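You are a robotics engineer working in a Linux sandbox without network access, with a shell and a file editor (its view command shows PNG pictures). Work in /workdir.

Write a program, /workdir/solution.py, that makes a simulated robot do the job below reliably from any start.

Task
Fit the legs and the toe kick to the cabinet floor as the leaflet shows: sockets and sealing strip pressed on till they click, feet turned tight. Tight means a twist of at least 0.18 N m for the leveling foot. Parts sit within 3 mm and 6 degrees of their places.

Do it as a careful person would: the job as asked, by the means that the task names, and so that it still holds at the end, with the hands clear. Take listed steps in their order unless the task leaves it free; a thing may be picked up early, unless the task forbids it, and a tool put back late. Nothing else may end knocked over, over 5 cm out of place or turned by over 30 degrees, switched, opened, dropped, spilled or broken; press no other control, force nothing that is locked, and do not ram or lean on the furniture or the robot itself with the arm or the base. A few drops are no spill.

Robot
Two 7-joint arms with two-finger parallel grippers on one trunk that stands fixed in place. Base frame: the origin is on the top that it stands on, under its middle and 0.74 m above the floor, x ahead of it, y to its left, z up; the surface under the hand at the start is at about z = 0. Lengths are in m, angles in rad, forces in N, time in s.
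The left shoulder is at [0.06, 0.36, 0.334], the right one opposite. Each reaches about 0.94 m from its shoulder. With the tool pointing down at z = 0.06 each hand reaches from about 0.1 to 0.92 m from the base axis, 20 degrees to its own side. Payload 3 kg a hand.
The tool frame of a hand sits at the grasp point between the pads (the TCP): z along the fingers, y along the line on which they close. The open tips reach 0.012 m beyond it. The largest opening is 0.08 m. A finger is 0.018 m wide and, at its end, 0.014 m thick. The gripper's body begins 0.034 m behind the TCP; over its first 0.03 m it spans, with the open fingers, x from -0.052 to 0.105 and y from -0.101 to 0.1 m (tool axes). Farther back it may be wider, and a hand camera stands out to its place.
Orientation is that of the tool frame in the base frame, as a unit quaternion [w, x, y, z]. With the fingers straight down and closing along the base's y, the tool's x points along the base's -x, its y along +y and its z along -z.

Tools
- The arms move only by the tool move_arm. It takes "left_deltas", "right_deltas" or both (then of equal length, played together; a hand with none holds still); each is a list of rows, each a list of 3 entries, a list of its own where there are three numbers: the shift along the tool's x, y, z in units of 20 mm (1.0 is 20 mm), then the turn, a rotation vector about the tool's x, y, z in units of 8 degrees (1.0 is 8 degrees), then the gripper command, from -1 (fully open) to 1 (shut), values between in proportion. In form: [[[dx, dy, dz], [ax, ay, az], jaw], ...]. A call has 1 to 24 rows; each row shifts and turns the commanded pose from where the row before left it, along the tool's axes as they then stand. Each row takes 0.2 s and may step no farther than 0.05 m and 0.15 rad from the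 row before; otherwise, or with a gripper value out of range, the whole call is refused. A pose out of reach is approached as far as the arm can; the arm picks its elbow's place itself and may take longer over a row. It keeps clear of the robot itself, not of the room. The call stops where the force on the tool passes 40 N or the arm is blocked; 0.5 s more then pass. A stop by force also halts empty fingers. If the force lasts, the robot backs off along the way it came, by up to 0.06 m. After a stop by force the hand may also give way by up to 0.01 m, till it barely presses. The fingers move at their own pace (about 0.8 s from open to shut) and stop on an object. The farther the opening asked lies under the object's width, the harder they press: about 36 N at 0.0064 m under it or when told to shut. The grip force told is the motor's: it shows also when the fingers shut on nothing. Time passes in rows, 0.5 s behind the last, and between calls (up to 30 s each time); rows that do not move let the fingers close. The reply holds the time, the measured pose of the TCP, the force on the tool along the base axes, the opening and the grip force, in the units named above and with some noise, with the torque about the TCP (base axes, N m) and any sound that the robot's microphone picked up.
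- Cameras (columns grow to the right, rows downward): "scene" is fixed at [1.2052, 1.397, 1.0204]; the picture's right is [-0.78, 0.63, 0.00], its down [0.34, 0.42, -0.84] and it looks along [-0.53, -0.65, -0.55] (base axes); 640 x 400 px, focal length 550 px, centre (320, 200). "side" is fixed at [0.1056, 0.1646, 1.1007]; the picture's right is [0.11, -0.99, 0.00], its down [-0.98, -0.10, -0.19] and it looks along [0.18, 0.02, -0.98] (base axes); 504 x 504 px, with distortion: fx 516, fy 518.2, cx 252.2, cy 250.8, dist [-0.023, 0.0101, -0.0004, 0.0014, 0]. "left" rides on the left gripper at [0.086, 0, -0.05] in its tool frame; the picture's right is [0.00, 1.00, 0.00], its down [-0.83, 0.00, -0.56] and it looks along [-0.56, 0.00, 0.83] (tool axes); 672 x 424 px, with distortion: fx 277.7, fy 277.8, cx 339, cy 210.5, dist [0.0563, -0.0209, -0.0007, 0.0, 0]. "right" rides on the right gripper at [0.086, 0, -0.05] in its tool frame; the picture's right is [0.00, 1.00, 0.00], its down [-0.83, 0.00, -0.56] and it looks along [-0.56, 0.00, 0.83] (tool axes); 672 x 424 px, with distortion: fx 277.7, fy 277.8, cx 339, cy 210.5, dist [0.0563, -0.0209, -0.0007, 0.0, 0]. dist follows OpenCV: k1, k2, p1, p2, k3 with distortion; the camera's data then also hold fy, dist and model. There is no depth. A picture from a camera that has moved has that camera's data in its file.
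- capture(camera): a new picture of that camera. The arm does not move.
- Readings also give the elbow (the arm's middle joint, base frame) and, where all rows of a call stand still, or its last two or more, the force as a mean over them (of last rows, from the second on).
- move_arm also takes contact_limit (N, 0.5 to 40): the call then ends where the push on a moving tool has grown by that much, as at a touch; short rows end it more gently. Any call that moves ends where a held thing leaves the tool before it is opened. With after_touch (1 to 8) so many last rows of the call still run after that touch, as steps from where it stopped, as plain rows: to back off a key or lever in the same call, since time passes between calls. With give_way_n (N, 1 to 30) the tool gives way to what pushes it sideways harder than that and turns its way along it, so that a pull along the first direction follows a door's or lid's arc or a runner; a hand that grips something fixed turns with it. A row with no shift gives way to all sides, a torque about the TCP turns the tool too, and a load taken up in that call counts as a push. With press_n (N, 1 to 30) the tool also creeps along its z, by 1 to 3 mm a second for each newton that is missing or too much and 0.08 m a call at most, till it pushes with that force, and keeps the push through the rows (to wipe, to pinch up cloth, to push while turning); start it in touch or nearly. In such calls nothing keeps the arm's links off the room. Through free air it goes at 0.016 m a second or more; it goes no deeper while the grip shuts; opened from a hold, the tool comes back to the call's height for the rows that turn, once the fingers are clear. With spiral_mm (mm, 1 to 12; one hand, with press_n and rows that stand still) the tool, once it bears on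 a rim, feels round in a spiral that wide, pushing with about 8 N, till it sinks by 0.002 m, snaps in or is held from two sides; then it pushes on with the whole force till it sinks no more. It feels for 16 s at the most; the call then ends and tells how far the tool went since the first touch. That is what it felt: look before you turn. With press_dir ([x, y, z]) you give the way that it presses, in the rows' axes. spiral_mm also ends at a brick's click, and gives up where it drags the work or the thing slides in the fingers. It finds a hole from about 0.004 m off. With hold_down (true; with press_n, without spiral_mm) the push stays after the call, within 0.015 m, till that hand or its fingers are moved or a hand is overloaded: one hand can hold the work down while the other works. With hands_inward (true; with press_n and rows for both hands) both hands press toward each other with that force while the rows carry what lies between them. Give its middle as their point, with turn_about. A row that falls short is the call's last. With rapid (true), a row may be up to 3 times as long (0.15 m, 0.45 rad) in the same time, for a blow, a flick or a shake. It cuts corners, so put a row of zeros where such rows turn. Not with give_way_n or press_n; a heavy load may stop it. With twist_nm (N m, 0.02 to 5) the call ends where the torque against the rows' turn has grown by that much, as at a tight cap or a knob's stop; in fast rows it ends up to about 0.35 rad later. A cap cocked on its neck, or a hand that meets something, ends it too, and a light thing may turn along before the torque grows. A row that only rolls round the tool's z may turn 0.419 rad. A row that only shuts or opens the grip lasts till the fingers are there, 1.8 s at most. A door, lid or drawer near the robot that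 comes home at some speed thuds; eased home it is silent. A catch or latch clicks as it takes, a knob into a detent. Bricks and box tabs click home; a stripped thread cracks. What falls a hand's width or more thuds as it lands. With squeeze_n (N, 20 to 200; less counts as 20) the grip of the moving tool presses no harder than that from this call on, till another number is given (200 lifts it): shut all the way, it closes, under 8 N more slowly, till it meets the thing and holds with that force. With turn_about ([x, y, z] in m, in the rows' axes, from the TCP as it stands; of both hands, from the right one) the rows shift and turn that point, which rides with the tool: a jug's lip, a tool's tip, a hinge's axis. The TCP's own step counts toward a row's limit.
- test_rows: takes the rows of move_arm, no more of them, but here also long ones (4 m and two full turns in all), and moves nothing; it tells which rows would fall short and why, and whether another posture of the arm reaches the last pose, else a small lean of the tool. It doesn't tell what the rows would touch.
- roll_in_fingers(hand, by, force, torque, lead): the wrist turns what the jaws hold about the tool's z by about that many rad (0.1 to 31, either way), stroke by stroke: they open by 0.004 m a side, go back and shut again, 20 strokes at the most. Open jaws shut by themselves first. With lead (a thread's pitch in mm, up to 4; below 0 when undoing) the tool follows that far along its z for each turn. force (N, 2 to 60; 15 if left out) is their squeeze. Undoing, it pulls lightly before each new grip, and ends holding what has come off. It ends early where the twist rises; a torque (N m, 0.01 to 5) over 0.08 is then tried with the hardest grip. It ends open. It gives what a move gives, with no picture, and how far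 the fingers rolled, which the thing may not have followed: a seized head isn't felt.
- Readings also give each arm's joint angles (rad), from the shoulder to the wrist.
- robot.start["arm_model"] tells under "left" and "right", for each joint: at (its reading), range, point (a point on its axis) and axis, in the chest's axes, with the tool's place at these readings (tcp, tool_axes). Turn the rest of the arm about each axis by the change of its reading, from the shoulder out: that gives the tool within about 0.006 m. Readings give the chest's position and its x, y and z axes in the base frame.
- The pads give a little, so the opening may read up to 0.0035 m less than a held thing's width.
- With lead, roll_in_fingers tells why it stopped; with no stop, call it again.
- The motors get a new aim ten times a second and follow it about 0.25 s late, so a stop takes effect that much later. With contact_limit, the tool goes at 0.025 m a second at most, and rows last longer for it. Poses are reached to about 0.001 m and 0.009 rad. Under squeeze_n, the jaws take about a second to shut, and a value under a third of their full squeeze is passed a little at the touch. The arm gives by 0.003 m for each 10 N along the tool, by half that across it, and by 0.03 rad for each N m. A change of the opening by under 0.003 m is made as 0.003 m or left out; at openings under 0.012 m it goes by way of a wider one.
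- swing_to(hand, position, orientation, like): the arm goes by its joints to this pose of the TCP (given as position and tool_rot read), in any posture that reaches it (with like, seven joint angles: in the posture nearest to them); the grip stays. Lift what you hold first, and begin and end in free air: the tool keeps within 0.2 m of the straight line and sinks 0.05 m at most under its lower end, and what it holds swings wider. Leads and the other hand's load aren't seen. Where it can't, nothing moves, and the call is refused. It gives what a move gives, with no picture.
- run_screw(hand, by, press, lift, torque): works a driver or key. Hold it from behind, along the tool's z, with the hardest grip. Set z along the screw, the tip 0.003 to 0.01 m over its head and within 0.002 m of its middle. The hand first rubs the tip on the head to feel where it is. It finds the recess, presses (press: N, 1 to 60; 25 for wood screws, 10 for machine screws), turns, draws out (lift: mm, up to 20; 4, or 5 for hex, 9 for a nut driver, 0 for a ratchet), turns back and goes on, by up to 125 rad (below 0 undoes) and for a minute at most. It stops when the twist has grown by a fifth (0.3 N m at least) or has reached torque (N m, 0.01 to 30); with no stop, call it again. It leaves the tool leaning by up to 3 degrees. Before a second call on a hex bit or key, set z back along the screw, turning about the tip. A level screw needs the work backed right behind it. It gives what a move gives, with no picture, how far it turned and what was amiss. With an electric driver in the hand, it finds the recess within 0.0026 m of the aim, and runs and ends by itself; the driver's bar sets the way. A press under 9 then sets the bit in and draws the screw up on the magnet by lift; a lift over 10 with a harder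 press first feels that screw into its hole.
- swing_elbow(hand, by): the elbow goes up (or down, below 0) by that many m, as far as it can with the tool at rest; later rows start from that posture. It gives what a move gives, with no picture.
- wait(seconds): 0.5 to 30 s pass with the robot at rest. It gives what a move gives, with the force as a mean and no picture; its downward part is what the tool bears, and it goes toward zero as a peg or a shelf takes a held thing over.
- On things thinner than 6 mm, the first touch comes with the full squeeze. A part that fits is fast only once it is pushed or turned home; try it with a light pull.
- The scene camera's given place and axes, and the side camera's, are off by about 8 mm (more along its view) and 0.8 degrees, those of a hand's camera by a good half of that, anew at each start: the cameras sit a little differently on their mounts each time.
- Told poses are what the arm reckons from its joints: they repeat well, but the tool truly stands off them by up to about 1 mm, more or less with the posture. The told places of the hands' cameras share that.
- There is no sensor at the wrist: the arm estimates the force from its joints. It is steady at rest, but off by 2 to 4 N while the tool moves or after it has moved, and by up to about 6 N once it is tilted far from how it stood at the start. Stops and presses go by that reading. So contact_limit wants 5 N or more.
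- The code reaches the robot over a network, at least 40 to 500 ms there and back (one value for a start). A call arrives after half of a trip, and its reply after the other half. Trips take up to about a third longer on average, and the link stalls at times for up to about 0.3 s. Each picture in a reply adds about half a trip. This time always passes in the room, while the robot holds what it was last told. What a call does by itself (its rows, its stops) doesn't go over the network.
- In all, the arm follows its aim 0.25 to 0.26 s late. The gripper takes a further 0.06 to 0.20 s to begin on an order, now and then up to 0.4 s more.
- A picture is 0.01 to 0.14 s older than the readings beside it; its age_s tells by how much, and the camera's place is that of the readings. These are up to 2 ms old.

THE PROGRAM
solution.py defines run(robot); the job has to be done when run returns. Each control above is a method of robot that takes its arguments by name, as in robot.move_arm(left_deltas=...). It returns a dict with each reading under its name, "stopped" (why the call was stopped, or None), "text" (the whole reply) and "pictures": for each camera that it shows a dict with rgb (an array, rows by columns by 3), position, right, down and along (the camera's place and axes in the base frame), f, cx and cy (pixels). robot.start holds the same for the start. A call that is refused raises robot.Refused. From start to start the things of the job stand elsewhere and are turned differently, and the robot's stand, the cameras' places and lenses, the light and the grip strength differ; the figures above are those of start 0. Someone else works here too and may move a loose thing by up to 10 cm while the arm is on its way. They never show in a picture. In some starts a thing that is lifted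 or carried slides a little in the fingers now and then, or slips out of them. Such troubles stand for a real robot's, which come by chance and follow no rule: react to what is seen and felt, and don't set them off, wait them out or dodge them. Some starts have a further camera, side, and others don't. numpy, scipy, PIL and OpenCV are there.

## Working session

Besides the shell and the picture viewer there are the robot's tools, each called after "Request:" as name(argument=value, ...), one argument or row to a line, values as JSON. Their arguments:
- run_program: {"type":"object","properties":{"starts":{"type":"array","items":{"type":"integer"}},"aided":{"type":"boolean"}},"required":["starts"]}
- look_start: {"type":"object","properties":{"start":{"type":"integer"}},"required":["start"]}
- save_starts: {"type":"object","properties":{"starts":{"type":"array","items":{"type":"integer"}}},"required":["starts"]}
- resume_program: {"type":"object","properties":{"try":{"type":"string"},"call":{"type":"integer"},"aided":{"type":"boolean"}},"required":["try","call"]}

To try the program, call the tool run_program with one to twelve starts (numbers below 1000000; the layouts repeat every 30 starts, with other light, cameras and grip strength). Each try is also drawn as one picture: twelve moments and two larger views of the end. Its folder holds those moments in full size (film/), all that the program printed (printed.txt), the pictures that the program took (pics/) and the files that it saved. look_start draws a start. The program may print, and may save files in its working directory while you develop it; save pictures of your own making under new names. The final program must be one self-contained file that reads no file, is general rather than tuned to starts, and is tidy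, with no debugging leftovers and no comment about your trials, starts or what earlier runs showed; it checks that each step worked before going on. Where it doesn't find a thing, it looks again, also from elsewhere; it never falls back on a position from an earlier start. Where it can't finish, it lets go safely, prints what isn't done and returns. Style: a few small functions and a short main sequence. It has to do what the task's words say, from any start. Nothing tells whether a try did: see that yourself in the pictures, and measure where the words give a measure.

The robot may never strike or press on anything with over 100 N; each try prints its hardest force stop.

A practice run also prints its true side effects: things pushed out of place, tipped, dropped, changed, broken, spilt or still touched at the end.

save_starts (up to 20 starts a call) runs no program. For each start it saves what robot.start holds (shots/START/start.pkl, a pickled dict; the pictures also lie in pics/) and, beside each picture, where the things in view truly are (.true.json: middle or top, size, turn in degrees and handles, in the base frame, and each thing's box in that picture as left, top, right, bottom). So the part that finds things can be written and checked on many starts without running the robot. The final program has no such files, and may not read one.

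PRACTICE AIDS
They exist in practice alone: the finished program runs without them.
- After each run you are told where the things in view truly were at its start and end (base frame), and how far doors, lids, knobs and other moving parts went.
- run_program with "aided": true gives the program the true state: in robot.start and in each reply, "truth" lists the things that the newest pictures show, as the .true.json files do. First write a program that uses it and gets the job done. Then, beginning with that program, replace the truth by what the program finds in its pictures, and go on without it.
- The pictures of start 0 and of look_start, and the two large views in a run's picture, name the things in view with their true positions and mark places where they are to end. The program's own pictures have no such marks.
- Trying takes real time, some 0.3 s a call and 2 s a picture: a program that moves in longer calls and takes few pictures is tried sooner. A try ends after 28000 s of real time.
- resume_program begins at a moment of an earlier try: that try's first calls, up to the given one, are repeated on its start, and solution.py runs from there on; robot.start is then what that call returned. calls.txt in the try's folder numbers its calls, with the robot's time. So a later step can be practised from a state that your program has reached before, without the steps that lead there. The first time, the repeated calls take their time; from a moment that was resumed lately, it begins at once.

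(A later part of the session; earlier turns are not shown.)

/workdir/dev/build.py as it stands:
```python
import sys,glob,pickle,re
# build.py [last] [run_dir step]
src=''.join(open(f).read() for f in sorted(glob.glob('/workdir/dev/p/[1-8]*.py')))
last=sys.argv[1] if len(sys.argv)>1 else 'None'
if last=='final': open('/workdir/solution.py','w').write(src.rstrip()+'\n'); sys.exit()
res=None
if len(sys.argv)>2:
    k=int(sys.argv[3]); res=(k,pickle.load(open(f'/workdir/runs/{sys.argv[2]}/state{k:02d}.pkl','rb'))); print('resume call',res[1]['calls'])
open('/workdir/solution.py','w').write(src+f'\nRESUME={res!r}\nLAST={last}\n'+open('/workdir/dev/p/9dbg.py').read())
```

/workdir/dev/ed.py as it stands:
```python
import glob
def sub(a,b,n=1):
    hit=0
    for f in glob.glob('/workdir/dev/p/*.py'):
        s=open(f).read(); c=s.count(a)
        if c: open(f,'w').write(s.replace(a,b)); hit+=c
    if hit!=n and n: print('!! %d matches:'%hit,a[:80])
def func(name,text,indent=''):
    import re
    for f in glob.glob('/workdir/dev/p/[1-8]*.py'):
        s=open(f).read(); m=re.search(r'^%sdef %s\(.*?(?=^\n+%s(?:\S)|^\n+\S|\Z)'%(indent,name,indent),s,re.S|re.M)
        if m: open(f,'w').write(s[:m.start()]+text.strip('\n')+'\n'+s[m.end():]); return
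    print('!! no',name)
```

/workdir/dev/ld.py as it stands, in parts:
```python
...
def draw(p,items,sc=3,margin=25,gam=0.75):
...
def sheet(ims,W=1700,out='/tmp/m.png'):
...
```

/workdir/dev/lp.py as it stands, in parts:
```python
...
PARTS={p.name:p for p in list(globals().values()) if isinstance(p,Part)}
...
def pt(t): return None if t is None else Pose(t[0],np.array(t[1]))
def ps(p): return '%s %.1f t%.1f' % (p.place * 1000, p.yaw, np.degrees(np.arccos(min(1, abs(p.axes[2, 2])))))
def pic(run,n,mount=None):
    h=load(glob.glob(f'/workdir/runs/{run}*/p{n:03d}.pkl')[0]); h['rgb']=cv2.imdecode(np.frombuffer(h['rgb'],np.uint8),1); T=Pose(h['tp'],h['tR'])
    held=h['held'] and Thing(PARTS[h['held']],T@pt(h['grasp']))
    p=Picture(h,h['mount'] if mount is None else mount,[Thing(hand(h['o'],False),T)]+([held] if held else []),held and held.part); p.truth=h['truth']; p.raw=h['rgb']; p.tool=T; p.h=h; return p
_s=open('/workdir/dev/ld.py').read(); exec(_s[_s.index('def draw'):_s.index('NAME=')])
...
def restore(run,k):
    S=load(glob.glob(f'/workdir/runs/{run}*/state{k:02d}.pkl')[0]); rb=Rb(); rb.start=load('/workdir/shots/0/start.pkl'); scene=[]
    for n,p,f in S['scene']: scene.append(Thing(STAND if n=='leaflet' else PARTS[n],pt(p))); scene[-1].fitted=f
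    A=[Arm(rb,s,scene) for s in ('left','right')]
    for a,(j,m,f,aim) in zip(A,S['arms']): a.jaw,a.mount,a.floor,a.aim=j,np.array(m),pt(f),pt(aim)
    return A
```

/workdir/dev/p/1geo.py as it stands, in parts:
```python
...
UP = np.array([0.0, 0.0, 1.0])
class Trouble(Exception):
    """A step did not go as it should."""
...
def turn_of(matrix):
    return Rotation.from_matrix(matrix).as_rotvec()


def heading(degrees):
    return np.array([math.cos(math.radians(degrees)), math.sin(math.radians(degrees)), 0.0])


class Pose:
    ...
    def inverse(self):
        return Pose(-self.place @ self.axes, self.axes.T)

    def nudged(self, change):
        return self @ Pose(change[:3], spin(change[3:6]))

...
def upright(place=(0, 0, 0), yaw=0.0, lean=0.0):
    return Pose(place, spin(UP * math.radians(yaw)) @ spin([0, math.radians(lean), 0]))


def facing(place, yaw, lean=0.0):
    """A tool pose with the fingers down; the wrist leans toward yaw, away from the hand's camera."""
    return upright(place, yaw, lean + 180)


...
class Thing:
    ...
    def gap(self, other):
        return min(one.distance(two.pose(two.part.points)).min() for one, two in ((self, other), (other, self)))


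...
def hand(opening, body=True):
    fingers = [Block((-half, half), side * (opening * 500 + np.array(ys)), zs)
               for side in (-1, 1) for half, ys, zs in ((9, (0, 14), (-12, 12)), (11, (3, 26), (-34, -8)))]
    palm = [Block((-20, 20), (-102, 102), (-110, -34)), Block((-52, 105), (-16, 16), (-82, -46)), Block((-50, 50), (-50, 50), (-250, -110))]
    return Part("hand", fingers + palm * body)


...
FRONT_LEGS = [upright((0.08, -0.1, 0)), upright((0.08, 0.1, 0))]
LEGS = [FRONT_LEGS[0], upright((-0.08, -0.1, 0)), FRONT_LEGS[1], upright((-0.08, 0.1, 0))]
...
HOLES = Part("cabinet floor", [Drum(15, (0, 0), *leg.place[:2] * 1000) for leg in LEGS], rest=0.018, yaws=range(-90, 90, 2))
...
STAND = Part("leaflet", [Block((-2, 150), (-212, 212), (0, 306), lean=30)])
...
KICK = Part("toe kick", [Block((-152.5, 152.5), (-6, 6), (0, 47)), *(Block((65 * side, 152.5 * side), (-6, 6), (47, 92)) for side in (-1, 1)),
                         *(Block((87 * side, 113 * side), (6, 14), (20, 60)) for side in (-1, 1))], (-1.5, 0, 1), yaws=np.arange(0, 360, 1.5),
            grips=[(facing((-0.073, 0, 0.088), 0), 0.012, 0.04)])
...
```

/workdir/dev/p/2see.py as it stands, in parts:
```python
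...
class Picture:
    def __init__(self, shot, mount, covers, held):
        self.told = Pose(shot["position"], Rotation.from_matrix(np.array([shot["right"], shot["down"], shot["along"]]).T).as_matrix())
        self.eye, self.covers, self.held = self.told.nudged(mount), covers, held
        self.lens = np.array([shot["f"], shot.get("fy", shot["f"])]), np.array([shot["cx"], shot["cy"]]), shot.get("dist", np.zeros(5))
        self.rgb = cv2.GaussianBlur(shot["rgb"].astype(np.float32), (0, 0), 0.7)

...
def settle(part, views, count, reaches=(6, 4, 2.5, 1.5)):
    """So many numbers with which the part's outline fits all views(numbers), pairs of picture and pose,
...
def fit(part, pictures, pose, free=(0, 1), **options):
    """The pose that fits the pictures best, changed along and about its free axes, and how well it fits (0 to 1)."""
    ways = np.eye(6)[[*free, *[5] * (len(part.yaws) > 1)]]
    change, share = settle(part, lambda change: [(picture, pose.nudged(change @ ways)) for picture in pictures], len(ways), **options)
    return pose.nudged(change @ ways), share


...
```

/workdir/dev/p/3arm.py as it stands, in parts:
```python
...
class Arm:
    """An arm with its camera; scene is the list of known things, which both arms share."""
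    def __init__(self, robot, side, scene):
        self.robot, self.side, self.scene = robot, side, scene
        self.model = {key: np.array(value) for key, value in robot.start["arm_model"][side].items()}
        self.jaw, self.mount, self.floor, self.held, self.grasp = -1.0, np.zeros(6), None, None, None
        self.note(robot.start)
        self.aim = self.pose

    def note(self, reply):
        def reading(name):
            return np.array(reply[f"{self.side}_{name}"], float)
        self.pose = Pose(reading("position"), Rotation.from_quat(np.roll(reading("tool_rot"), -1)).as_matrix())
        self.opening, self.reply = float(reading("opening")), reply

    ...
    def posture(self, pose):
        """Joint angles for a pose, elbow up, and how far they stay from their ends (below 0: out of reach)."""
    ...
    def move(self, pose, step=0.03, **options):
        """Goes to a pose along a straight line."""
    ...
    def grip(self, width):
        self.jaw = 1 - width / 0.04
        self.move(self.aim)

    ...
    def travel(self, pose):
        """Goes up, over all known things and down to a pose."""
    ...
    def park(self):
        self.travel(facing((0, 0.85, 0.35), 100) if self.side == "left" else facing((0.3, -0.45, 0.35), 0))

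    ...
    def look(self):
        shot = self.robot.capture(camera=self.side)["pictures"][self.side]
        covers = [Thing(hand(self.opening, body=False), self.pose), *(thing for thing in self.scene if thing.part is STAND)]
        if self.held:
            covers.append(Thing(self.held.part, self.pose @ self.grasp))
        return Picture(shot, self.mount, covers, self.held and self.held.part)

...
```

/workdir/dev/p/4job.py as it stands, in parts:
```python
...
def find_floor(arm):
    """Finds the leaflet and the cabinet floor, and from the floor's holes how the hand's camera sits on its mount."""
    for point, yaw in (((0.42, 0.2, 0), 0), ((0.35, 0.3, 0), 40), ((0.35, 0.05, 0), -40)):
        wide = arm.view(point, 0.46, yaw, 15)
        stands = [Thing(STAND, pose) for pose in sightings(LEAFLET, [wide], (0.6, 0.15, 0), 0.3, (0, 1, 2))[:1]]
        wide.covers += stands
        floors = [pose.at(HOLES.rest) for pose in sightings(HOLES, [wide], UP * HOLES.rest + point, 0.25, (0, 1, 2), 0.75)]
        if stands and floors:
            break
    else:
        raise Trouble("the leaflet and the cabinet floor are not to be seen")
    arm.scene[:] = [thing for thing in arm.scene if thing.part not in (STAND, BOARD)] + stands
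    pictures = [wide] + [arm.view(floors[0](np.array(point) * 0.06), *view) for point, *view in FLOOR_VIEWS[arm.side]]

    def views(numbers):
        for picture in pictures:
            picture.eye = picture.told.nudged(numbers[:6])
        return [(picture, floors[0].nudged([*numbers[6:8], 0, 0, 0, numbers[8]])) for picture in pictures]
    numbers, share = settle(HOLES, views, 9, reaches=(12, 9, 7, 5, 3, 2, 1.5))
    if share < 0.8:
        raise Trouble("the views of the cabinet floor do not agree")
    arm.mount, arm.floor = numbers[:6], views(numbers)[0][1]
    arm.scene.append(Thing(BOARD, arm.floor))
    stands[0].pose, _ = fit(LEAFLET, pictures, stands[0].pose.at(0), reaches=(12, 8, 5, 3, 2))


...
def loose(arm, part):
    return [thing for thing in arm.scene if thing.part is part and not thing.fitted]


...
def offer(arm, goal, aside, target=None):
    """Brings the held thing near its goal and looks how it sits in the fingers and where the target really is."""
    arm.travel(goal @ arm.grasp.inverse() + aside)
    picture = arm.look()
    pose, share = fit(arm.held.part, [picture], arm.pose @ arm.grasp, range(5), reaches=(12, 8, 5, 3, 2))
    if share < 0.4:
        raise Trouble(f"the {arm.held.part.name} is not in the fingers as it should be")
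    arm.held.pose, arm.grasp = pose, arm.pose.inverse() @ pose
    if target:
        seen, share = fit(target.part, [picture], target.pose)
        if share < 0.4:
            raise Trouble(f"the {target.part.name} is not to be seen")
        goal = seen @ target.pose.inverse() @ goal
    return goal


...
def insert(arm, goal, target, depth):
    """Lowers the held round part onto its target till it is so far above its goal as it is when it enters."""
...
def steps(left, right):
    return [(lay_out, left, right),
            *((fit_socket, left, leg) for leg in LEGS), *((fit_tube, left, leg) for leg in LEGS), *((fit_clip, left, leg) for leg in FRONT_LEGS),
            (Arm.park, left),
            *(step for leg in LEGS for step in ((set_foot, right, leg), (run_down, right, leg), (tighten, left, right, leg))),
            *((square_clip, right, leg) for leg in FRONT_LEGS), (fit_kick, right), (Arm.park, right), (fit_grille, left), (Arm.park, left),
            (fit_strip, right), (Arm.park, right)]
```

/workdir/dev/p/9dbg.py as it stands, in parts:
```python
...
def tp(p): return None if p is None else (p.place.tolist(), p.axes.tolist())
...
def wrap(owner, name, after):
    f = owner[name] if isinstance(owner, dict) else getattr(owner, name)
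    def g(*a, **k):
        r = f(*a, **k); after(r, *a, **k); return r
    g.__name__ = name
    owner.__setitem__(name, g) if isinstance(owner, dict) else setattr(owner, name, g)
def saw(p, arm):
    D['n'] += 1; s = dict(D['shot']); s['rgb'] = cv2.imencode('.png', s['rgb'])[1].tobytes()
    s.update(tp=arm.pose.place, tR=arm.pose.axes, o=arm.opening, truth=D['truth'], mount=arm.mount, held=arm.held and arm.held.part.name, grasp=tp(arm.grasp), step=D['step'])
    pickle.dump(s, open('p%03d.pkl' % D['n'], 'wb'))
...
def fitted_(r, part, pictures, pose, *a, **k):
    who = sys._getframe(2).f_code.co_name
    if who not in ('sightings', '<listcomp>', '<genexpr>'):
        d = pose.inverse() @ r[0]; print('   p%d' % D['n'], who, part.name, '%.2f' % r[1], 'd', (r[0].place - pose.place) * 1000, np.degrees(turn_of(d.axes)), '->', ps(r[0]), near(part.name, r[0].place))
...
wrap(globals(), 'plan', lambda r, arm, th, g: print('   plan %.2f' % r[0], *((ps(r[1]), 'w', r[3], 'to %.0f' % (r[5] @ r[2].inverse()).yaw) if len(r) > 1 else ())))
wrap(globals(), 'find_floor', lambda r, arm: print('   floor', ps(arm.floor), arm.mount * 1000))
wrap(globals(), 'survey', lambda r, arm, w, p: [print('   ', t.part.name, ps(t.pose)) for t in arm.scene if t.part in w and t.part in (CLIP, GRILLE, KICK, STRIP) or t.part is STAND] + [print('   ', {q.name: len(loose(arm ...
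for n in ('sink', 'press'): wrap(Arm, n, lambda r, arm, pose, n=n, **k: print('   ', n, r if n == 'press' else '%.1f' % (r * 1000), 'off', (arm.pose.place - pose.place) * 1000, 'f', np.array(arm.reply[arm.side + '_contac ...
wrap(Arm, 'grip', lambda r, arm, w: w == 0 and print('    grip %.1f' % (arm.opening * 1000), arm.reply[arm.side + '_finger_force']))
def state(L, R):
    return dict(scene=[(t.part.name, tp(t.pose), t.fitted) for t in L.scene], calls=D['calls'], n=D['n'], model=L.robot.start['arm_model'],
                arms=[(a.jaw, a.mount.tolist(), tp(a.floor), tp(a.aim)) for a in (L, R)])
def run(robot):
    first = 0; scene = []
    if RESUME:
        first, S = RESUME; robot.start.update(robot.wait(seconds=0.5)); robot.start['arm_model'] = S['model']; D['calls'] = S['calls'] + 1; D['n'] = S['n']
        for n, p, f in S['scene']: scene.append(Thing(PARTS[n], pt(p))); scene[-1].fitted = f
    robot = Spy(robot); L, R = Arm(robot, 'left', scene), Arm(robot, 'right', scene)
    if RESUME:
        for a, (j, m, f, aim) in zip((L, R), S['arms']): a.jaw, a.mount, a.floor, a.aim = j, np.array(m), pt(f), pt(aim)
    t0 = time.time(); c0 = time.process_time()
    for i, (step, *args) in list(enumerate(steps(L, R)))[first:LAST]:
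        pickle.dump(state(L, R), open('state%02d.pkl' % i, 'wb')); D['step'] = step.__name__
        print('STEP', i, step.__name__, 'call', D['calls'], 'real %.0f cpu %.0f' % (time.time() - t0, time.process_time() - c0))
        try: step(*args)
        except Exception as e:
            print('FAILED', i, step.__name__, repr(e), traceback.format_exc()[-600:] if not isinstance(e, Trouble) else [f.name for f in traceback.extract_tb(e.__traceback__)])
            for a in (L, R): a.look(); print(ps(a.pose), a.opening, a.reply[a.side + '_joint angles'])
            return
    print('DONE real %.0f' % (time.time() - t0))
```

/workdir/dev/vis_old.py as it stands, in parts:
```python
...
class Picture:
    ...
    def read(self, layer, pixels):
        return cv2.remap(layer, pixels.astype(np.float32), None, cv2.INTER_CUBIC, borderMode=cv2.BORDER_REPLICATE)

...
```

```bash
cd /workdir; cat > /tmp/v.py <<'EOF'
exec(open('/workdir/dev/lp.py').read())
S=[]
for run,n in (('047',27),('047',29),('047',31),('047',35),('047',37),('048',39),('049',41),('049',43),('049',45)):
    p=pic(run,n); g=p.tool@pt(p.h['grasp']); part=PARTS[p.h['held']]
    for F in (range(3),range(5)):
      for R in ((12,8,5,3,2),(6,4,2.5,1.5)):
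        pose,share=fit(part,[p],g,F,reaches=R); d=(p.tool.inverse()@pose); e=pt(p.h['grasp']); print(n,part.name,len(F),R[0],'%.2f'%share,(d.place-e.place)*1000,np.degrees(turn_of(d.axes@e.axes.T)))
        if len(F)==3 and R[0]==12 and n>38: S.append(draw(p,[(part,pose)],3,40))
sheet(S)
EOF
python3 /tmp/v.py
```

```text
27 socket 3 12 0.94 [-0.59  1.89 -0.44] [-0.  0. -0.]
27 socket 3 6 0.94 [-0.63  1.89 -0.43] [-0.  0. -0.]
27 socket 5 12 0.88 [-0.42  1.94 -0.42] [-0.09  0.29 -0.05]
27 socket 5 6 0.94 [-0.27  1.95 -0.43] [-0.13  0.59 -0.08]
29 socket 3 12 0.93 [1.73 1.91 1.07] [-0. -0.  0.]
29 socket 3 6 0.94 [1.77 1.92 1.05] [-0. -0.  0.]
29 socket 5 12 0.94 [1.95 2.   1.05] [-0.22  0.34 -0.12]
29 socket 5 6 0.96 [1.88 2.   1.07] [-0.21  0.26 -0.12]
31 tube 3 12 0.79 [-2.98 -0.01  0.63] [-0.  0. -0.]
31 tube 3 6 0.78 [-3.    0.01  0.62] [-0.  0. -0.]
31 tube 5 12 0.91 [-2.78  0.43  0.35] [-0.65 -0.38 -0.  ]
31 tube 5 6 0.90 [-2.78  0.43  0.35] [-0.68 -0.34  0.  ]
35 tube 3 12 0.66 [0.91 1.81 0.46] [-0. -0. -0.]
35 tube 3 6 0.65 [0.85 1.8  0.47] [-0. -0. -0.]
35 tube 5 12 0.72 [0.96 1.75 0.01] [ 0.07 -0.63  0.02]
35 tube 5 6 0.69 [1.01 1.78 0.01] [ 0.05 -0.59  0.01]
37 tube 3 12 0.58 [ 3.05  1.67 -0.02] [-0.  0. -0.]
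37 tube 3 6 0.54 [1.24 0.91 0.45] [-0.  0. -0.]
37 tube 5 12 0.74 [ 3.51  0.86 -2.44] [ 0.85 -2.27  0.49]
37 tube 5 6 0.57 [ 1.86  0.9  -0.44] [ 0.14 -0.56  0.08]
39 clip 3 12 0.81 [-1.57 -0.64  0.55] [-0.    0.   -0.93]
39 clip 3 6 0.81 [-1.63 -0.64  0.59] [-0.    0.   -0.97]
39 clip 5 12 0.85 [-0.97 -0.62  0.23] [-0.01  0.64 -0.58]
39 clip 5 6 0.84 [-1.04 -0.63  0.28] [ 0.02  0.59 -0.63]
41 clip 3 12 0.52 [-1.88  1.96  1.09] [-1.02 -0.    1.77]
41 clip 3 6 0.51 [-1.75  1.93  0.97] [-1.2   0.    2.07]
41 clip 5 12 0.56 [-2.04  1.87  1.62] [-0.54  1.38  2.04]
41 clip 5 6 0.51 [-1.55  1.89  1.05] [-0.89  1.06  2.34]
43 foot 3 12 0.73 [0.64 0.14 0.69] [-0. -0. -0.]
43 foot 3 6 0.78 [0.68 0.17 0.67] [-0. -0. -0.]
43 foot 5 12 0.73 [0.28 0.12 0.82] [ 0.15 -0.33  0.03]
43 foot 5 6 0.76 [0.24 0.15 0.82] [-0.06 -0.49 -0.01]
45 foot 3 12 0.67 [ 0.76  0.76 -0.09] [ 0. -0. -0.]
45 foot 3 6 0.72 [ 0.61  0.83 -0.02] [ 0. -0. -0.]
45 foot 5 12 0.62 [ 5.91 -1.49 -2.82] [3.94 3.84 0.84]
45 foot 5 6 0.62 [ 3.75 -0.07 -1.41] [1.13 2.5  0.24]
```

View /tmp/m.png

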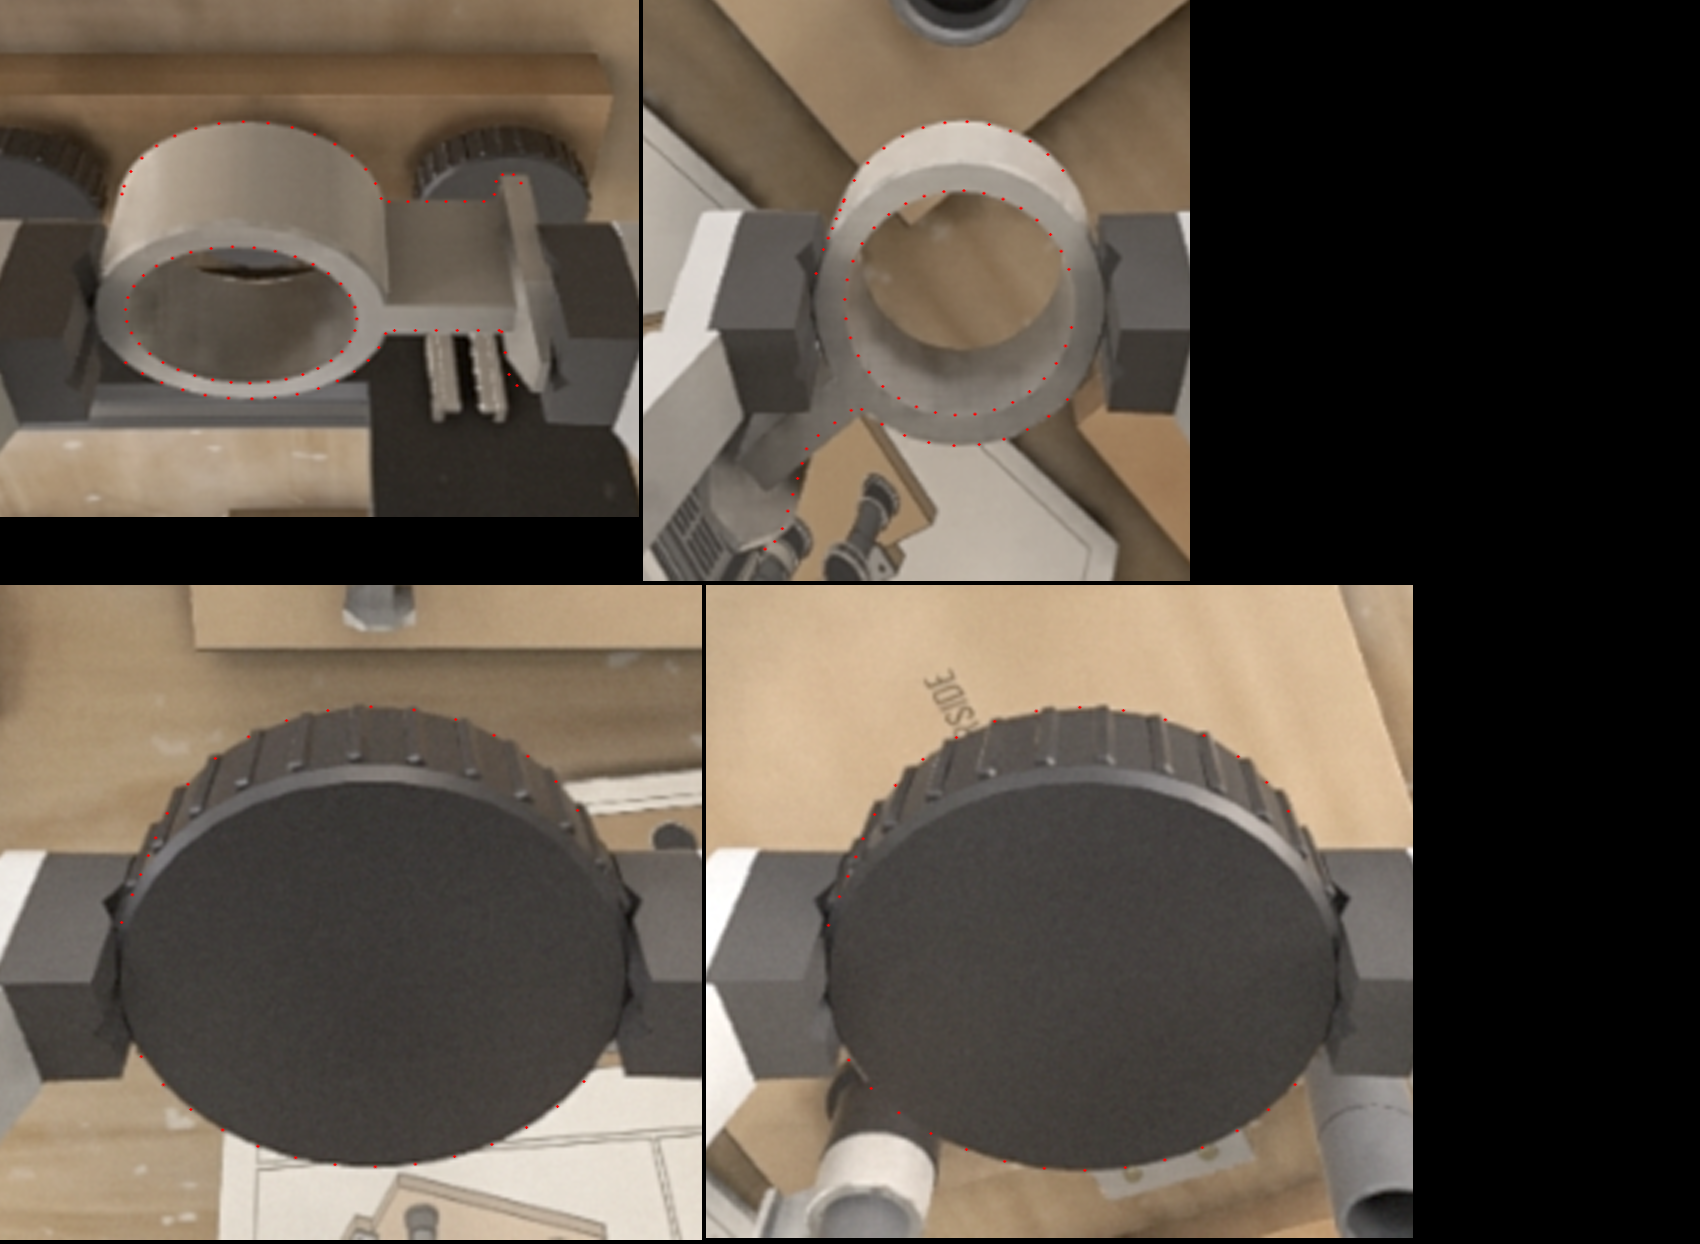

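```bash
cd /workdir/dev; cat > /tmp/e.py <<'EOF'
import sys; sys.path.insert(0,'/workdir/dev')
from ed import *
sub("""    pose, share = fit(arm.held.part, [picture], arm.pose @ arm.grasp, range(5), reaches=(12, 8, 5, 3, 2))
""","""    level, tilted = (fit(arm.held.part, [picture], arm.pose @ arm.grasp, range(count), reaches=(12, 8, 5, 3, 2)) for count in (3, 5))
    pose, share = tilted if tilted[1] > level[1] + 0.2 else level
""")
sub("if who not in ('sightings', '<listcomp>', '<genexpr>'):","if who not in ('sightings', '<listcomp>'):")
EOF
python3 /tmp/e.py; python3 build.py None 049_start3 15
```

```text
resume call 395
```

Request:
resume_program(
  try="049_start3",
  call=395,
  aided=true,
)

```text
start 3: the program ran to its end; ended at 1080 s after 238 calls; force stops 0; side effects: none; picture: runs/050_start3/film.png
truly, at the start (base frame, m): leg tube middle [0.26, 0.54, 0.038], turned 0.0 degrees; leg tube middle [0.325, 0.54, 0.038], turned 0.0 degrees; leg tube middle [0.39, 0.54, 0.038], turned 0.0 degrees; leg tube middle [0.455, 0.54, 0.038], turned 0.0 degrees; toe kick clip middle [0.169, 0.543, 0.012], turned -76.0 degrees; toe kick clip middle [0.361, 0.602, 0.012], turned -90.0 degrees; toe kick middle [0.38, -0.146, 0.046], turned -180.0 degrees; vent grille middle [0.564, 0.597, 0.025], turned 6.0 degrees; leg socket middle [0.26, 0.46, 0.023], turned 0.0 degrees; leveling foot middle [0.255, -0.06, 0.022], turned 0.0 degrees; leg socket middle [0.325, 0.46, 0.023], turned 0.0 degrees; leveling foot middle [0.332, -0.06, 0.022], turned 0.0 degrees; leg socket middle [0.39, 0.46, 0.023], turned 0.0 degrees; leveling foot middle [0.409, -0.06, 0.022], turned 0.0 degrees; leg socket middle [0.455, 0.46, 0.023], turned 0.0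 degrees; leveling foot middle [0.486, -0.06, 0.022], turned 0.0 degrees
truly, at the end (base frame, m): leg tube middle [0.263, 0.295, 0.061], turned 58.0 degrees; leg tube middle [0.423, 0.295, 0.061], turned 67.0 degrees; leg tube middle [0.263, 0.095, 0.061], turned 78.0 degrees; leg tube middle [0.423, 0.095, 0.061], turned 19.0 degrees; toe kick clip middle [0.433, 0.295, 0.057], turned -91.0 degrees; toe kick clip middle [0.433, 0.095, 0.057], turned -91.0 degrees; toe kick middle [0.38, -0.146, 0.046], turned -180.0 degrees; vent grille middle [0.564, 0.597, 0.025], turned 6.0 degrees; leg socket middle [0.263, 0.295, 0.026], turned -70.0 degrees; leveling foot middle [0.263, 0.295, 0.1], turned 58.0 degrees; leg socket middle [0.423, 0.295, 0.026], turned 44.0 degrees; leveling foot middle [0.423, 0.295, 0.1], turned -160.0 degrees; leg socket middle [0.263, 0.095, 0.026], turned 13.0 degrees; leveling foot middle [0.263, 0.095, 0.1], turned 100.0 degrees; leg socket middle [0.423, 0.095, 0.026], turned 14.0 degrees; leveling foot middle [0.423, 0.095, 0.1], turned 42.0 degrees
 0.7 -0.1  0. ] [0. 0. 0.] -> [263.6  95.7  23. ] -0.2 t0.0 TRUE [0.264, 0.095, 0.061] y-8.0 t0 z[0.023, 0.098]
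    sink 0.4 off [0.  1.1 0.4] f [-0.7 -1.4 10.5]
STEP 16 run_down call 415 real 26 cpu 8
STEP 17 tighten call 449 real 71 cpu 8
    grip 27.4 32.4
    grip 52.5 32.9
STEP 18 set_foot call 476 real 107 cpu 8
   plan 1.02 [333.  -59.8  38. ] 45.0 t12.0 w 0.054 to 135
   plan 1.02 [255.6 -59.7  38. ] 52.5 t12.0 w 0.054 to 135
   p46 fetch foot 0.61 d [-0.4  0.1  0. ] [0. 0. 0.] -> [332.6 -59.7   3. ] -0.0 t0.0 TRUE [0.332, -0.06, 0.022] y0.0 t0 z[0.003, 0.04]
    grip 52.9 32.7
   p47 <genexpr> foot 0.69 d [-1.  -0.  -0.8] [0. 0. 0.] -> [398.2 320.2 132.5] 135.0 t0.1 TRUE [0.398, 0.32, 0.151] y90.0 t0 z[0.132, 0.169]
   p47 <genexpr> foot 0.75 d [-1.  -0.1 -0.8] [ 0.5 -0.2 -0. ] -> [398.1 320.2 132.5] 135.0 t0.4 TRUE [0.398, 0.32, 0.151] y90.0 t0 z[0.132, 0.169]
   p47 offer tube 0.74 d [-0.9 -0.4  0. ] [0. 0. 0.] -> [422.8 294.7  23. ] -0.2 t0.0 TRUE [0.423, 0.295, 0.061] y-44.0 t0 z[0.023, 0.098]
    sink -0.1 off [ 0.2  0.5 -0.1] f [-1.9 -1.   4.9]
STEP 19 run_down call 495 real 139 cpu 16
STEP 20 tighten call 529 real 189 cpu 16
    grip 27.0 33.1
    grip 52.5 33.1
STEP 21 set_foot call 555 real 228 cpu 17
   plan 1.02 [255.6 -59.7  38. ] 60.0 t12.0 w 0.054 to -0
   p48 fetch foot 0.71 d [-0.3  0.3  0. ] [0. 0. 0.] -> [255.2 -59.4   3. ] -0.0 t0.0 TRUE [0.255, -0.06, 0.022] y0.0 t0 z[0.003, 0.04]
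    grip 52.5 32.8
   p49 <genexpr> foot 0.66 d [-0.8  0.2  0.1] [0. 0. 0.] -> [298.2 296.  132.8] -0.1 t0.3 TRUE [0.298, 0.295, 0.151] y-60.0 t0 z[0.133, 0.17]
   p49 <genexpr> foot 0.62 d [-3.5  0.   1.8] [ 0.1  2.6 -0. ] -> [295.5 295.9 134.5] -0.1 t2.8 TRUE [0.298, 0.295, 0.151] y-60.0 t0 z[0.133, 0.17]
   p49 offer tube 0.70 d [ 2.2 -0.6  0. ] [0. 0. 0.] -> [265.8 295.2  23. ] -0.2 t0.0 TRUE [0.265, 0.295, 0.061] y-60.0 t2 z[0.023, 0.099]
    sink 0.8 off [-0.   0.6  0.8] f [-1.2 -3.   9.1]
STEP 22 run_down call 574 real 253 cpu 21
STEP 23 tighten call 608 real 294 cpu 21
    grip 27.0 33.4
    grip 52.2 32.2
    #631 move_arm ['right hand out of reach, approached as far as the arm can: row 3 (row 3: the arm would meet the other arm; short by 0.011 m and 0.0 rad)']
FAILED 23 tighten Trouble('the right arm stopped: out of reach') ['run', 'tighten', 'move', 'play', 'ended']
[262.6 297.8  80.1] 74.9 t88.3 0.0703 [-0.7, 0.552, 0.183, 2.672, 0.766, 1.424, 0.014]
[250.2 245.6 183. ] 61.9 t15.0 0.0703 [1.389, 0.356, -0.119, 2.089, -0.021, 0.442, 0.216]
```

```bash
cd /workdir/dev; cat > /tmp/e.py <<'EOF'
import sys; sys.path.insert(0,'/workdir/dev')
from ed import *
func("tighten",'''
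def twist(holder, turner, start):
    """Turns the foot's head, stroke by stroke, till the hand that holds the tube feels that it is tight."""
    holder.grip(0)
    for _ in range(8):
        turner.grip(0)
        if abs(holder.opening - 0.027) > 0.003 or abs(turner.opening - 0.053) > 0.003:
            raise Trouble("the hands did not close on the tube and the foot")
        slack = turner.reply[f"{holder.side}_torque"][2]
        for turn in range(8, 48, 8):
            turner.move(facing(start.place, start.yaw - turn, -15))
            if slack - turner.reply[f"{holder.side}_torque"][2] > 0.45:
                return
        turner.grip(0.07)
        turner.move(start)
    raise Trouble("the foot does not get tight")


def tighten(turner, holder, leg):
    """One hand holds the tube from the side while the other turns the foot from above."""
    yaw = holder.floor.yaw + (112 if leg in FRONT_LEGS else 68 if leg.place[1] < 0 else 75)
    out, tube = heading(yaw), facing(holder.floor(leg(UP * 0.062)), yaw, 88)
    head = facing(turner.floor(leg(UP * 0.097)), yaw + (35 if leg is LEGS[3] else 20), -15)
    ways = {holder: [holder.floor @ facing((-0.083, 0.465, 0.2), 130, 88), tube + UP * 0.12 + out * 0.033, tube + out * 0.015, tube + out * 0.003],
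            turner: [Pose(turner.floor((-0.04, -0.2, 0.23)), head.axes), head + UP * 0.075 + out * -0.06, head + UP * 0.025 + out * -0.006, head]}
    for arm in (turner, holder):
        arm.grip(0.07)
        arm.travel(ways[arm][0])
    trail = []
    try:
        for arm, way in ways.items():
            for last, pose in itertools.pairwise(way):
                trail.append((arm, last))
                arm.move(pose, step=0.03 if pose is not way[-1] else 0.005)
        twist(holder, turner, head)
    finally:
        turner.grip(0.07)
        holder.grip(0.07)
        for arm, pose in reversed(trail):
            arm.move(pose)
        holder.park()
''')
sub("(tighten, left, right, leg)","(tighten, right, left, leg)")
sub("for n in ('sink', 'press')","wrap(globals(), 'twist', lambda r, h, t, s: print('    twist %.0f' % (s.yaw - t.pose.yaw), t.reply[h.side + '_torque']))\nfor n in ('sink', 'press')")
EOF
python3 /tmp/e.py; python3 build.py None 050_start3 23; python3 --version
```

```text
resume call 608
Python 3.13.15
```

Request:
resume_program(
  try="050_start3",
  call=608,
  aided=true,
)

```text
start 3: the program ran to its end; ended at 1108 s after 41 calls; force stops 0; side effects: none; picture: runs/051_start3/film.png
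truly, at the start (base frame, m): leg tube middle [0.26, 0.54, 0.038], turned 0.0 degrees; leg tube middle [0.325, 0.54, 0.038], turned 0.0 degrees; leg tube middle [0.39, 0.54, 0.038], turned 0.0 degrees; leg tube middle [0.455, 0.54, 0.038], turned 0.0 degrees; toe kick clip middle [0.169, 0.543, 0.012], turned -76.0 degrees; toe kick clip middle [0.361, 0.602, 0.012], turned -90.0 degrees; toe kick middle [0.38, -0.146, 0.046], turned -180.0 degrees; vent grille middle [0.564, 0.597, 0.025], turned 6.0 degrees; leg socket middle [0.26, 0.46, 0.023], turned 0.0 degrees; leveling foot middle [0.255, -0.06, 0.022], turned 0.0 degrees; leg socket middle [0.325, 0.46, 0.023], turned 0.0 degrees; leveling foot middle [0.332, -0.06, 0.022], turned 0.0 degrees; leg socket middle [0.39, 0.46, 0.023], turned 0.0 degrees; leveling foot middle [0.409, -0.06, 0.022], turned 0.0 degrees; leg socket middle [0.455, 0.46, 0.023], turned 0.0 degrees; leveling foot middle [0.486, -0.06, 0.022], turned 0.0 degrees
truly, at the end (base frame, m): leg tube middle [0.263, 0.295, 0.061], turned 59.0 degrees; leg tube middle [0.423, 0.295, 0.061], turned 67.0 degrees; leg tube middle [0.263, 0.095, 0.061], turned 78.0 degrees; leg tube middle [0.423, 0.095, 0.061], turned 19.0 degrees; toe kick clip middle [0.433, 0.295, 0.057], turned -91.0 degrees; toe kick clip middle [0.432, 0.095, 0.057], turned -90.0 degrees; toe kick middle [0.38, -0.146, 0.046], turned -180.0 degrees; vent grille middle [0.564, 0.597, 0.025], turned 6.0 degrees; leg socket middle [0.263, 0.295, 0.026], turned -70.0 degrees; leg socket middle [0.423, 0.295, 0.026], turned 44.0 degrees; leveling foot middle [0.423, 0.295, 0.1], turned -160.0 degrees; leg socket middle [0.263, 0.095, 0.026], turned 13.0 degrees; leveling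 foot middle [0.263, 0.095, 0.1], turned 100.0 degrees; leg socket middle [0.423, 0.095, 0.026], turned 14.0 degrees; leveling foot middle [0.423, 0.095, 0.1], turned 42.0 degrees; sealing strip middle [0.38, -0.215, 0.02], turned 0.0 degrees
STEP 23 tighten call 609 real 0 cpu 0
    grip 27.4 32.7
    grip 52.2 32.9
    twist 39 [0.13, 0.06, -0.33]
STEP 24 square_clip call 636 real 34 cpu 0
    grip 15.2 32.6
STEP 25 square_clip call 643 real 42 cpu 1
    REFUSED swing_to it found no way there; nothing moved
    #647 move_arm ['right hand out of reach, approached as far as the arm can: row 5 (row 5: the arm is stretched; short by 0.021 m and 0.0 rad)']
FAILED 25 square_clip Trouble('the right arm stopped: out of reach') ['run', 'square_clip', 'travel', 'swing', 'move', 'play', 'ended']
[  0.2 849.9 350.5] 100.0 t0.0 0.0703 [-1.628, -0.175, -0.061, 2.22, -0.012, 1.094, 0.063]
[507.  217.  199.6] -0.3 t29.8 0.04 [0.78, 1.155, 0.065, 0.571, 0.319, 1.777, 0.831]
```

```bash
cd /workdir/dev; cat > /tmp/e.py <<'EOF'
import sys; sys.path.insert(0,'/workdir/dev')
from ed import *
sub("""            *((square_clip, right, leg) for leg in FRONT_LEGS), (fit_kick, right),""","""            (Arm.park, right), *((square_clip, left, leg) for leg in FRONT_LEGS), (Arm.park, left), (fit_kick, right),""")
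sub("for n in ('sink', 'press')","wrap(globals(), 'square_clip', lambda r, a, leg: print('    leaflet clearance %.1f' % (1000 * min(Thing(hand(0.04), a.aim).gap(t) for t in a.scene if t.part is STAND))))\nfor n in ('sink', 'press')")
EOF
python3 /tmp/e.py; python3 build.py None 051_start3 24
```

```text
resume call 636
```

Request:
resume_program(
  try="051_start3",
  call=636,
  aided=true,
)

```text
start 3: the program ran to its end; ended at 1128 s after 21 calls; force stops 0; side effects: none; picture: runs/052_start3/film.png
truly, at the start (base frame, m): leg tube middle [0.26, 0.54, 0.038], turned 0.0 degrees; leg tube middle [0.325, 0.54, 0.038], turned 0.0 degrees; leg tube middle [0.39, 0.54, 0.038], turned 0.0 degrees; leg tube middle [0.455, 0.54, 0.038], turned 0.0 degrees; toe kick clip middle [0.169, 0.543, 0.012], turned -76.0 degrees; toe kick clip middle [0.361, 0.602, 0.012], turned -90.0 degrees; toe kick middle [0.38, -0.146, 0.046], turned -180.0 degrees; vent grille middle [0.564, 0.597, 0.025], turned 6.0 degrees; leg socket middle [0.26, 0.46, 0.023], turned 0.0 degrees; leveling foot middle [0.255, -0.06, 0.022], turned 0.0 degrees; leg socket middle [0.325, 0.46, 0.023], turned 0.0 degrees; leveling foot middle [0.332, -0.06, 0.022], turned 0.0 degrees; leg socket middle [0.39, 0.46, 0.023], turned 0.0 degrees; leveling foot middle [0.409, -0.06, 0.022], turned 0.0 degrees; leg socket middle [0.455, 0.46, 0.023], turned 0.0 degrees; leveling foot middle [0.486, -0.06, 0.022], turned 0.0 degrees
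truly, at the end (base frame, m): leg tube middle [0.263, 0.295, 0.061], turned 59.0 degrees; leg tube middle [0.423, 0.295, 0.061], turned 67.0 degrees; leg tube middle [0.423, 0.095, 0.061], turned 19.0 degrees; toe kick clip middle [0.432, 0.296, 0.057], turned -88.0 degrees; toe kick clip middle [0.432, 0.096, 0.057], turned -86.0 degrees; toe kick middle [0.38, -0.146, 0.046], turned -180.0 degrees; vent grille middle [0.564, 0.597, 0.025], turned 6.0 degrees; leg socket middle [0.263, 0.295, 0.026], turned -70.0 degrees; leveling foot middle [0.263, 0.295, 0.1], turned 59.0 degrees; leg socket middle [0.423, 0.295, 0.026], turned 44.0 degrees; leveling foot middle [0.423, 0.295, 0.1], turned -160.0 degrees; leg socket middle [0.263, 0.095, 0.026], turned 13.0 degrees; leveling foot middle [0.263, 0.095, 0.1], turned 100.0 degrees; leg socket middle [0.423, 0.095, 0.026], turned 14.0 degrees; leveling foot middle [0.423, 0.095, 0.1], turned 42.0 degrees; sealing strip middle [0.38, -0.215, 0.02], turned 0.0 degrees
STEP 24 park call 637 real 0 cpu 0
STEP 25 square_clip call 638 real 1 cpu 0
    grip 15.2 33.4
    leaflet clearance 40.4
STEP 26 square_clip call 645 real 10 cpu 1
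    grip 15.2 33.2
    leaflet clearance 22.2
STEP 27 park call 653 real 17 cpu 1
STEP 28 fit_kick call 655 real 20 cpu 1
   plan -0.00 [ 453.4 -150.    88. ] 179.8 t0.0 w 0.012 to 90
FAILED 28 fit_kick Trouble('there is no room to take the toe kick') ['run', 'fit_kick', 'fetch']
[  0.4 850.  350.7] 100.1 t0.0 0.04 [-1.602, -0.175, -0.086, 2.22, -0.016, 1.096, 0.066]
[ 299.8 -450.6  350.5] 0.1 t0.2 0.0703 [-0.356, -1.014, -0.005, 2.833, -0.003, 1.319, -0.36]
```

```bash
cd /workdir; cat > /tmp/v.py <<'EOF'
exec(open('/workdir/dev/lp.py').read())
S=[]
for run,n in (('046',23),('046',25),('047',27),('047',29),('047',31),('047',33),('047',35),('047',37),('048',39),('049',41),('049',43),('049',45)):
    p=pic(run,n); c=p.tool.inverse()@p.told
    print(n,p.h['held'],c.place*1000,np.degrees(turn_of(c.axes)),p.h.get('age_s'),'%.0f'%p.tool.yaw,p.h['o'])
    if n in (31,33,35,37,39,41): im=cv2.resize(p.raw[170:370,200:480,::-1],None,fx=2,fy=2); im[:,(339-200)*2]=(0,0,255); S.append(im)
sheet(S)
EOF
python3 /tmp/v.py
```

```text
23 socket [ 87.28   1.06 -49.6 ] [-26.95 -26.75  87.04] 0.028 -30 0.0374
25 socket [ 87.16   0.56 -48.65] [-26.89 -26.7   87.12] 0.025 -45 0.0385
27 socket [ 86.46   1.17 -49.17] [-26.92 -26.77  86.97] 0.048 -8 0.0381
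29 socket [ 86.54   1.22 -49.15] [-26.89 -26.74  87.07] 0.033 -15 0.0377
31 tube [ 84.89  -0.65 -49.44] [-26.71 -26.86  87.12] 0.024 142 0.0274
33 tube [ 84.78  -0.95 -49.44] [-26.7  -26.96  87.  ] 0.027 158 0.027
35 tube [ 86.75   1.2  -49.57] [-26.82 -26.77  87.01] 0.026 -8 0.0274
37 tube [ 86.59   1.1  -49.41] [-26.99 -26.8   87.02] 0.025 -15 0.027
39 clip [ 87.23  -0.58 -49.52] [-26.8  -26.65  87.11] 0.024 -90 0.0551
41 clip [ 85.     1.4  -49.47] [-27.02 -26.93  87.07] 0.049 50 0.0355
43 foot [ 86.96  -0.12 -50.44] [-26.85 -26.83  86.99] 0.05 0 0.0529
45 foot [ 86.88   0.67 -50.38] [-26.91 -26.93  87.04] 0.024 67 0.0525
```

```bash
cd /workdir; cat > /tmp/v.py <<'EOF'
exec(open('/workdir/dev/lp.py').read())
for rng,side in ((range(1,8),'right'),(range(11,18),'left')):
  for rigid in (0,1):
    P=[pic('046',n,np.zeros(6)) for n in rng]
    m=P[0].tool.inverse()@P[0].told
    if rigid:
        for p in P: p.told=p.tool@m
    else: print([((p.told.place-p.tool((0.086,0,-0.05)))*1000).round(1).tolist() for p in P])
    F=upright((0.343,0.195,0.018))
    def views(numbers):
        for picture in P: picture.eye = picture.told.nudged(numbers[:6])
        return [(picture, F.nudged([*numbers[6:8], 0, 0, 0, numbers[8]])) for picture in P]
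    numbers, share = settle(HOLES, views, 9, reaches=(12, 9, 7, 5, 3, 2, 1.5))
    fl=views(numbers)[0][1]
    print(side,rigid,'%.3f'%share,ps(fl),numbers[:6]*1000,'cam in tool',(m.nudged(numbers[:6])).place*1000)
    print('    ',[((fit(HOLES,[p],fl)[0].place-fl.place)[:2]*1000).round(1).tolist() for p in P])
EOF
python3 /tmp/v.py
```

```text
[[-0.8, -0.3, 0.8], [-0.5, -0.0, 0.1], [-1.0, -0.1, 0.5], [-1.0, -0.8, 0.7], [-1.1, -0.2, 0.7], [-0.3, -0.6, 0.5], [-1.0, -0.5, 0.4]]
right 0 0.984 [343.26 195.5   18.  ] -0.2 t0.0 [ 2.28  3.49  1.18  5.9  -0.21  7.72] cam in tool [ 83.47   1.94 -51.53]
     [[0.0, -0.2], [-0.2, -0.3], [0.2, 0.5], [0.3, -0.2], [-0.0, -0.0], [0.2, -0.1], [-0.6, 0.3]]
right 1 0.974 [343.65 195.33  18.  ] -0.2 t0.0 [ 1.92  3.61  1.59  5.9  -0.26  7.36] cam in tool [ 83.14   1.58 -51.25]
     [[-0.1, -0.5], [-0.1, -0.3], [-0.1, 0.1], [0.5, -0.0], [0.5, 0.2], [0.1, -0.0], [-0.3, 0.3]]
[[-0.5, 1.6, -0.4], [-0.9, 1.6, -0.6], [-0.5, 1.3, -0.4], [-0.7, 1.6, -0.4], [-0.8, 1.2, -0.5], [-0.6, 1.3, -0.2], [-0.7, 1.5, -0.4]]
left 0 0.999 [341.47 196.76  18.  ] -0.1 t0.0 [  2.93  -3.15 -12.42  -2.43  -0.87  -4.41] cam in tool [ 95.96   4.53 -58.02]
     [[0.1, -0.2], [0.1, 0.0], [-0.1, 0.2], [0.3, 0.1], [0.1, -0.1], [-0.2, -0.0], [-0.0, -0.2]]
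left 1 0.997 [341.92 194.96  18.  ] -0.1 t0.0 [  1.12  -3.23 -12.25  -4.44  -0.41  -4.6 ] cam in tool [ 95.93   2.72 -57.83]
     [[0.6, -0.0], [0.1, -0.1], [0.1, 0.0], [-0.2, -0.2], [-0.0, 0.3], [-0.2, -0.0], [-0.1, 0.0]]
```

```bash
cd /workdir/dev; cat > /tmp/e.py <<'EOF'
import sys; sys.path.insert(0,'/workdir/dev')
from ed import *
sub("""    def __init__(self, shot, mount, covers, held):
        self.told = Pose(shot["position"], Rotation.from_matrix(np.array([shot["right"], shot["down"], shot["along"]]).T).as_matrix())
        self.eye, self.covers, self.held = self.told.nudged(mount), covers, held
""","""    def __init__(self, shot, tool, mount, covers, held):
        self.tool, self.eye, self.covers, self.held = tool, tool @ mount, covers, held
""")
sub("""        self.jaw, self.mount, self.floor, self.held, self.grasp = -1.0, np.zeros(6), None, None, None
        self.note(robot.start)
        self.aim = self.pose
""","""        self.jaw, self.floor, self.held, self.grasp = -1.0, None, None, None
        self.note(robot.start)
        shot = robot.start["pictures"][side]
        camera = Pose(shot["position"], Rotation.from_matrix(np.array([shot["right"], shot["down"], shot["along"]]).T).as_matrix())
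        self.aim, self.mount = self.pose, self.pose.inverse() @ camera
""")
sub("""        shot = self.robot.capture(camera=self.side)["pictures"][self.side]
""","""        self.note(self.robot.capture(camera=self.side))
""")
sub("return Picture(shot, self.mount, covers,","return Picture(self.reply[\"pictures\"][self.side], self.pose, self.mount, covers,")
sub("picture.eye = picture.told.nudged(numbers[:6])","picture.eye = picture.tool @ arm.mount.nudged(numbers[:6])")
sub("    arm.mount, arm.floor = numbers[:6], views(numbers)[0][1]\n","    arm.floor, arm.mount = views(numbers)[0][1], arm.mount.nudged(numbers[:6])\n")
sub("mount=arm.mount,","mount=tp(arm.mount),")
sub("ps(arm.floor), arm.mount * 1000)","ps(arm.floor), arm.mount.place * 1000)")
sub("a.mount.tolist()","tp(a.mount)")
sub("= j, np.array(m), pt(f), pt(aim)","= j, pt(m), pt(f), pt(aim)")
sub("robot.start.update(robot.wait(seconds=0.5));","robot.start.update(robot.wait(seconds=0.5)); robot.start['pictures'] = {s: dict(position=[0, 0, 0], right=[1, 0, 0], down=[0, 1, 0], along=[0, 0, 1]) for s in ('left', 'right')};")
EOF
python3 /tmp/e.py; sed -i "s/p=Picture(h,h\['mount'\] if mount is None else mount,/p=Picture(h,T,pt(h['mount']) if mount is None else mount,/; s/=j,np.array(m),pt(f),pt(aim)/=j,pt(m),pt(f),pt(aim)/" lp.py
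cat > /tmp/v.py <<'EOF'
exec(open('/workdir/dev/lp.py').read().replace("j,pt(m),","j,m,"))
L,R=restore('052',28)
th=loose(R,KICK)[0]; goal=R.floor @ upright((0.1213, 0, 0), 90)
grip,w,o=KICK.grips[0]
for P in (th.pose@grip,goal@grip):
    print(ps(P),[(t.part.name,round(Thing(hand(o),P).gap(t)*1000,1)) for t in R.scene if Thing(hand(o),P).gap(t)<0.02],[R.posture(P+UP*r) for r in (0,0.12)])
EOF
python3 /tmp/v.py; cat k3.py
```

```text
[ 453.39 -150.04   88.  ] 179.8 t0.0 [('toe kick', np.float64(14.0))] [(array([ 0.49,  0.21,  0.  ,  2.58, -0.  ,  0.36, -2.65]), np.float64(0.46148934037122347)), (array([ 0.49, -0.11,  0.  ,  2.55,  0.  ,  0.7 , -2.65]), np.float64(0.48413888271951366))]
[464.27 122.   106.  ] 89.8 t0.0 [('foot', np.float64(-5.1)), ('tube', np.float64(4.6))] [(array([ 0.87,  0.55,  0.  ,  1.91,  0.  ,  0.68, -0.69]), np.float64(1.1251459251894855)), (array([ 0.87,  0.35,  0.  ,  1.87,  0.  ,  0.91, -0.69]), np.float64(1.1619637067929363))]
def tk(a,name='toe kick',cam='scene'):
    T=[t for t in a.robot.capture(camera=cam)['truth'] if t['name'] in (name,'toe kick clip','leveling foot') and t['centre'][0]>0.4]
    print('    ',[(t['centre'],t['yaw'],t['tilt']) for t in T])
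def run(robot):
    L,R=arms(robot); R.jaw=1.0
    p=np.array([0.4232+0.0445,0.1952-0.073,0.106])+OFF
    sw(L,np.array([0.455,0.40,0.2]),facing(90,45)); L.move(np.array([0.455,0.385,0.12])); snap(L,'s0')
    for dx in (0,-0.001,-0.002,-0.003,-0.004,-0.002):
        R.move(at(p,0.148)+[dx,0,0]); show(R,'dx'); tk(R); snap(L,'sx%d'%(-dx*1000))
    for z in (0.138,0.134,0.13,0.127,0.124,0.115,0.108,0.105,0.103):
        ok=R.move(at(p,z)+[-0.002,0,0],step=0.003); show(R,'z%d'%(z*1000)); tk(R); snap(L,'sz%d'%(z*1000))
        if not ok or R.force[2]>8: break
```

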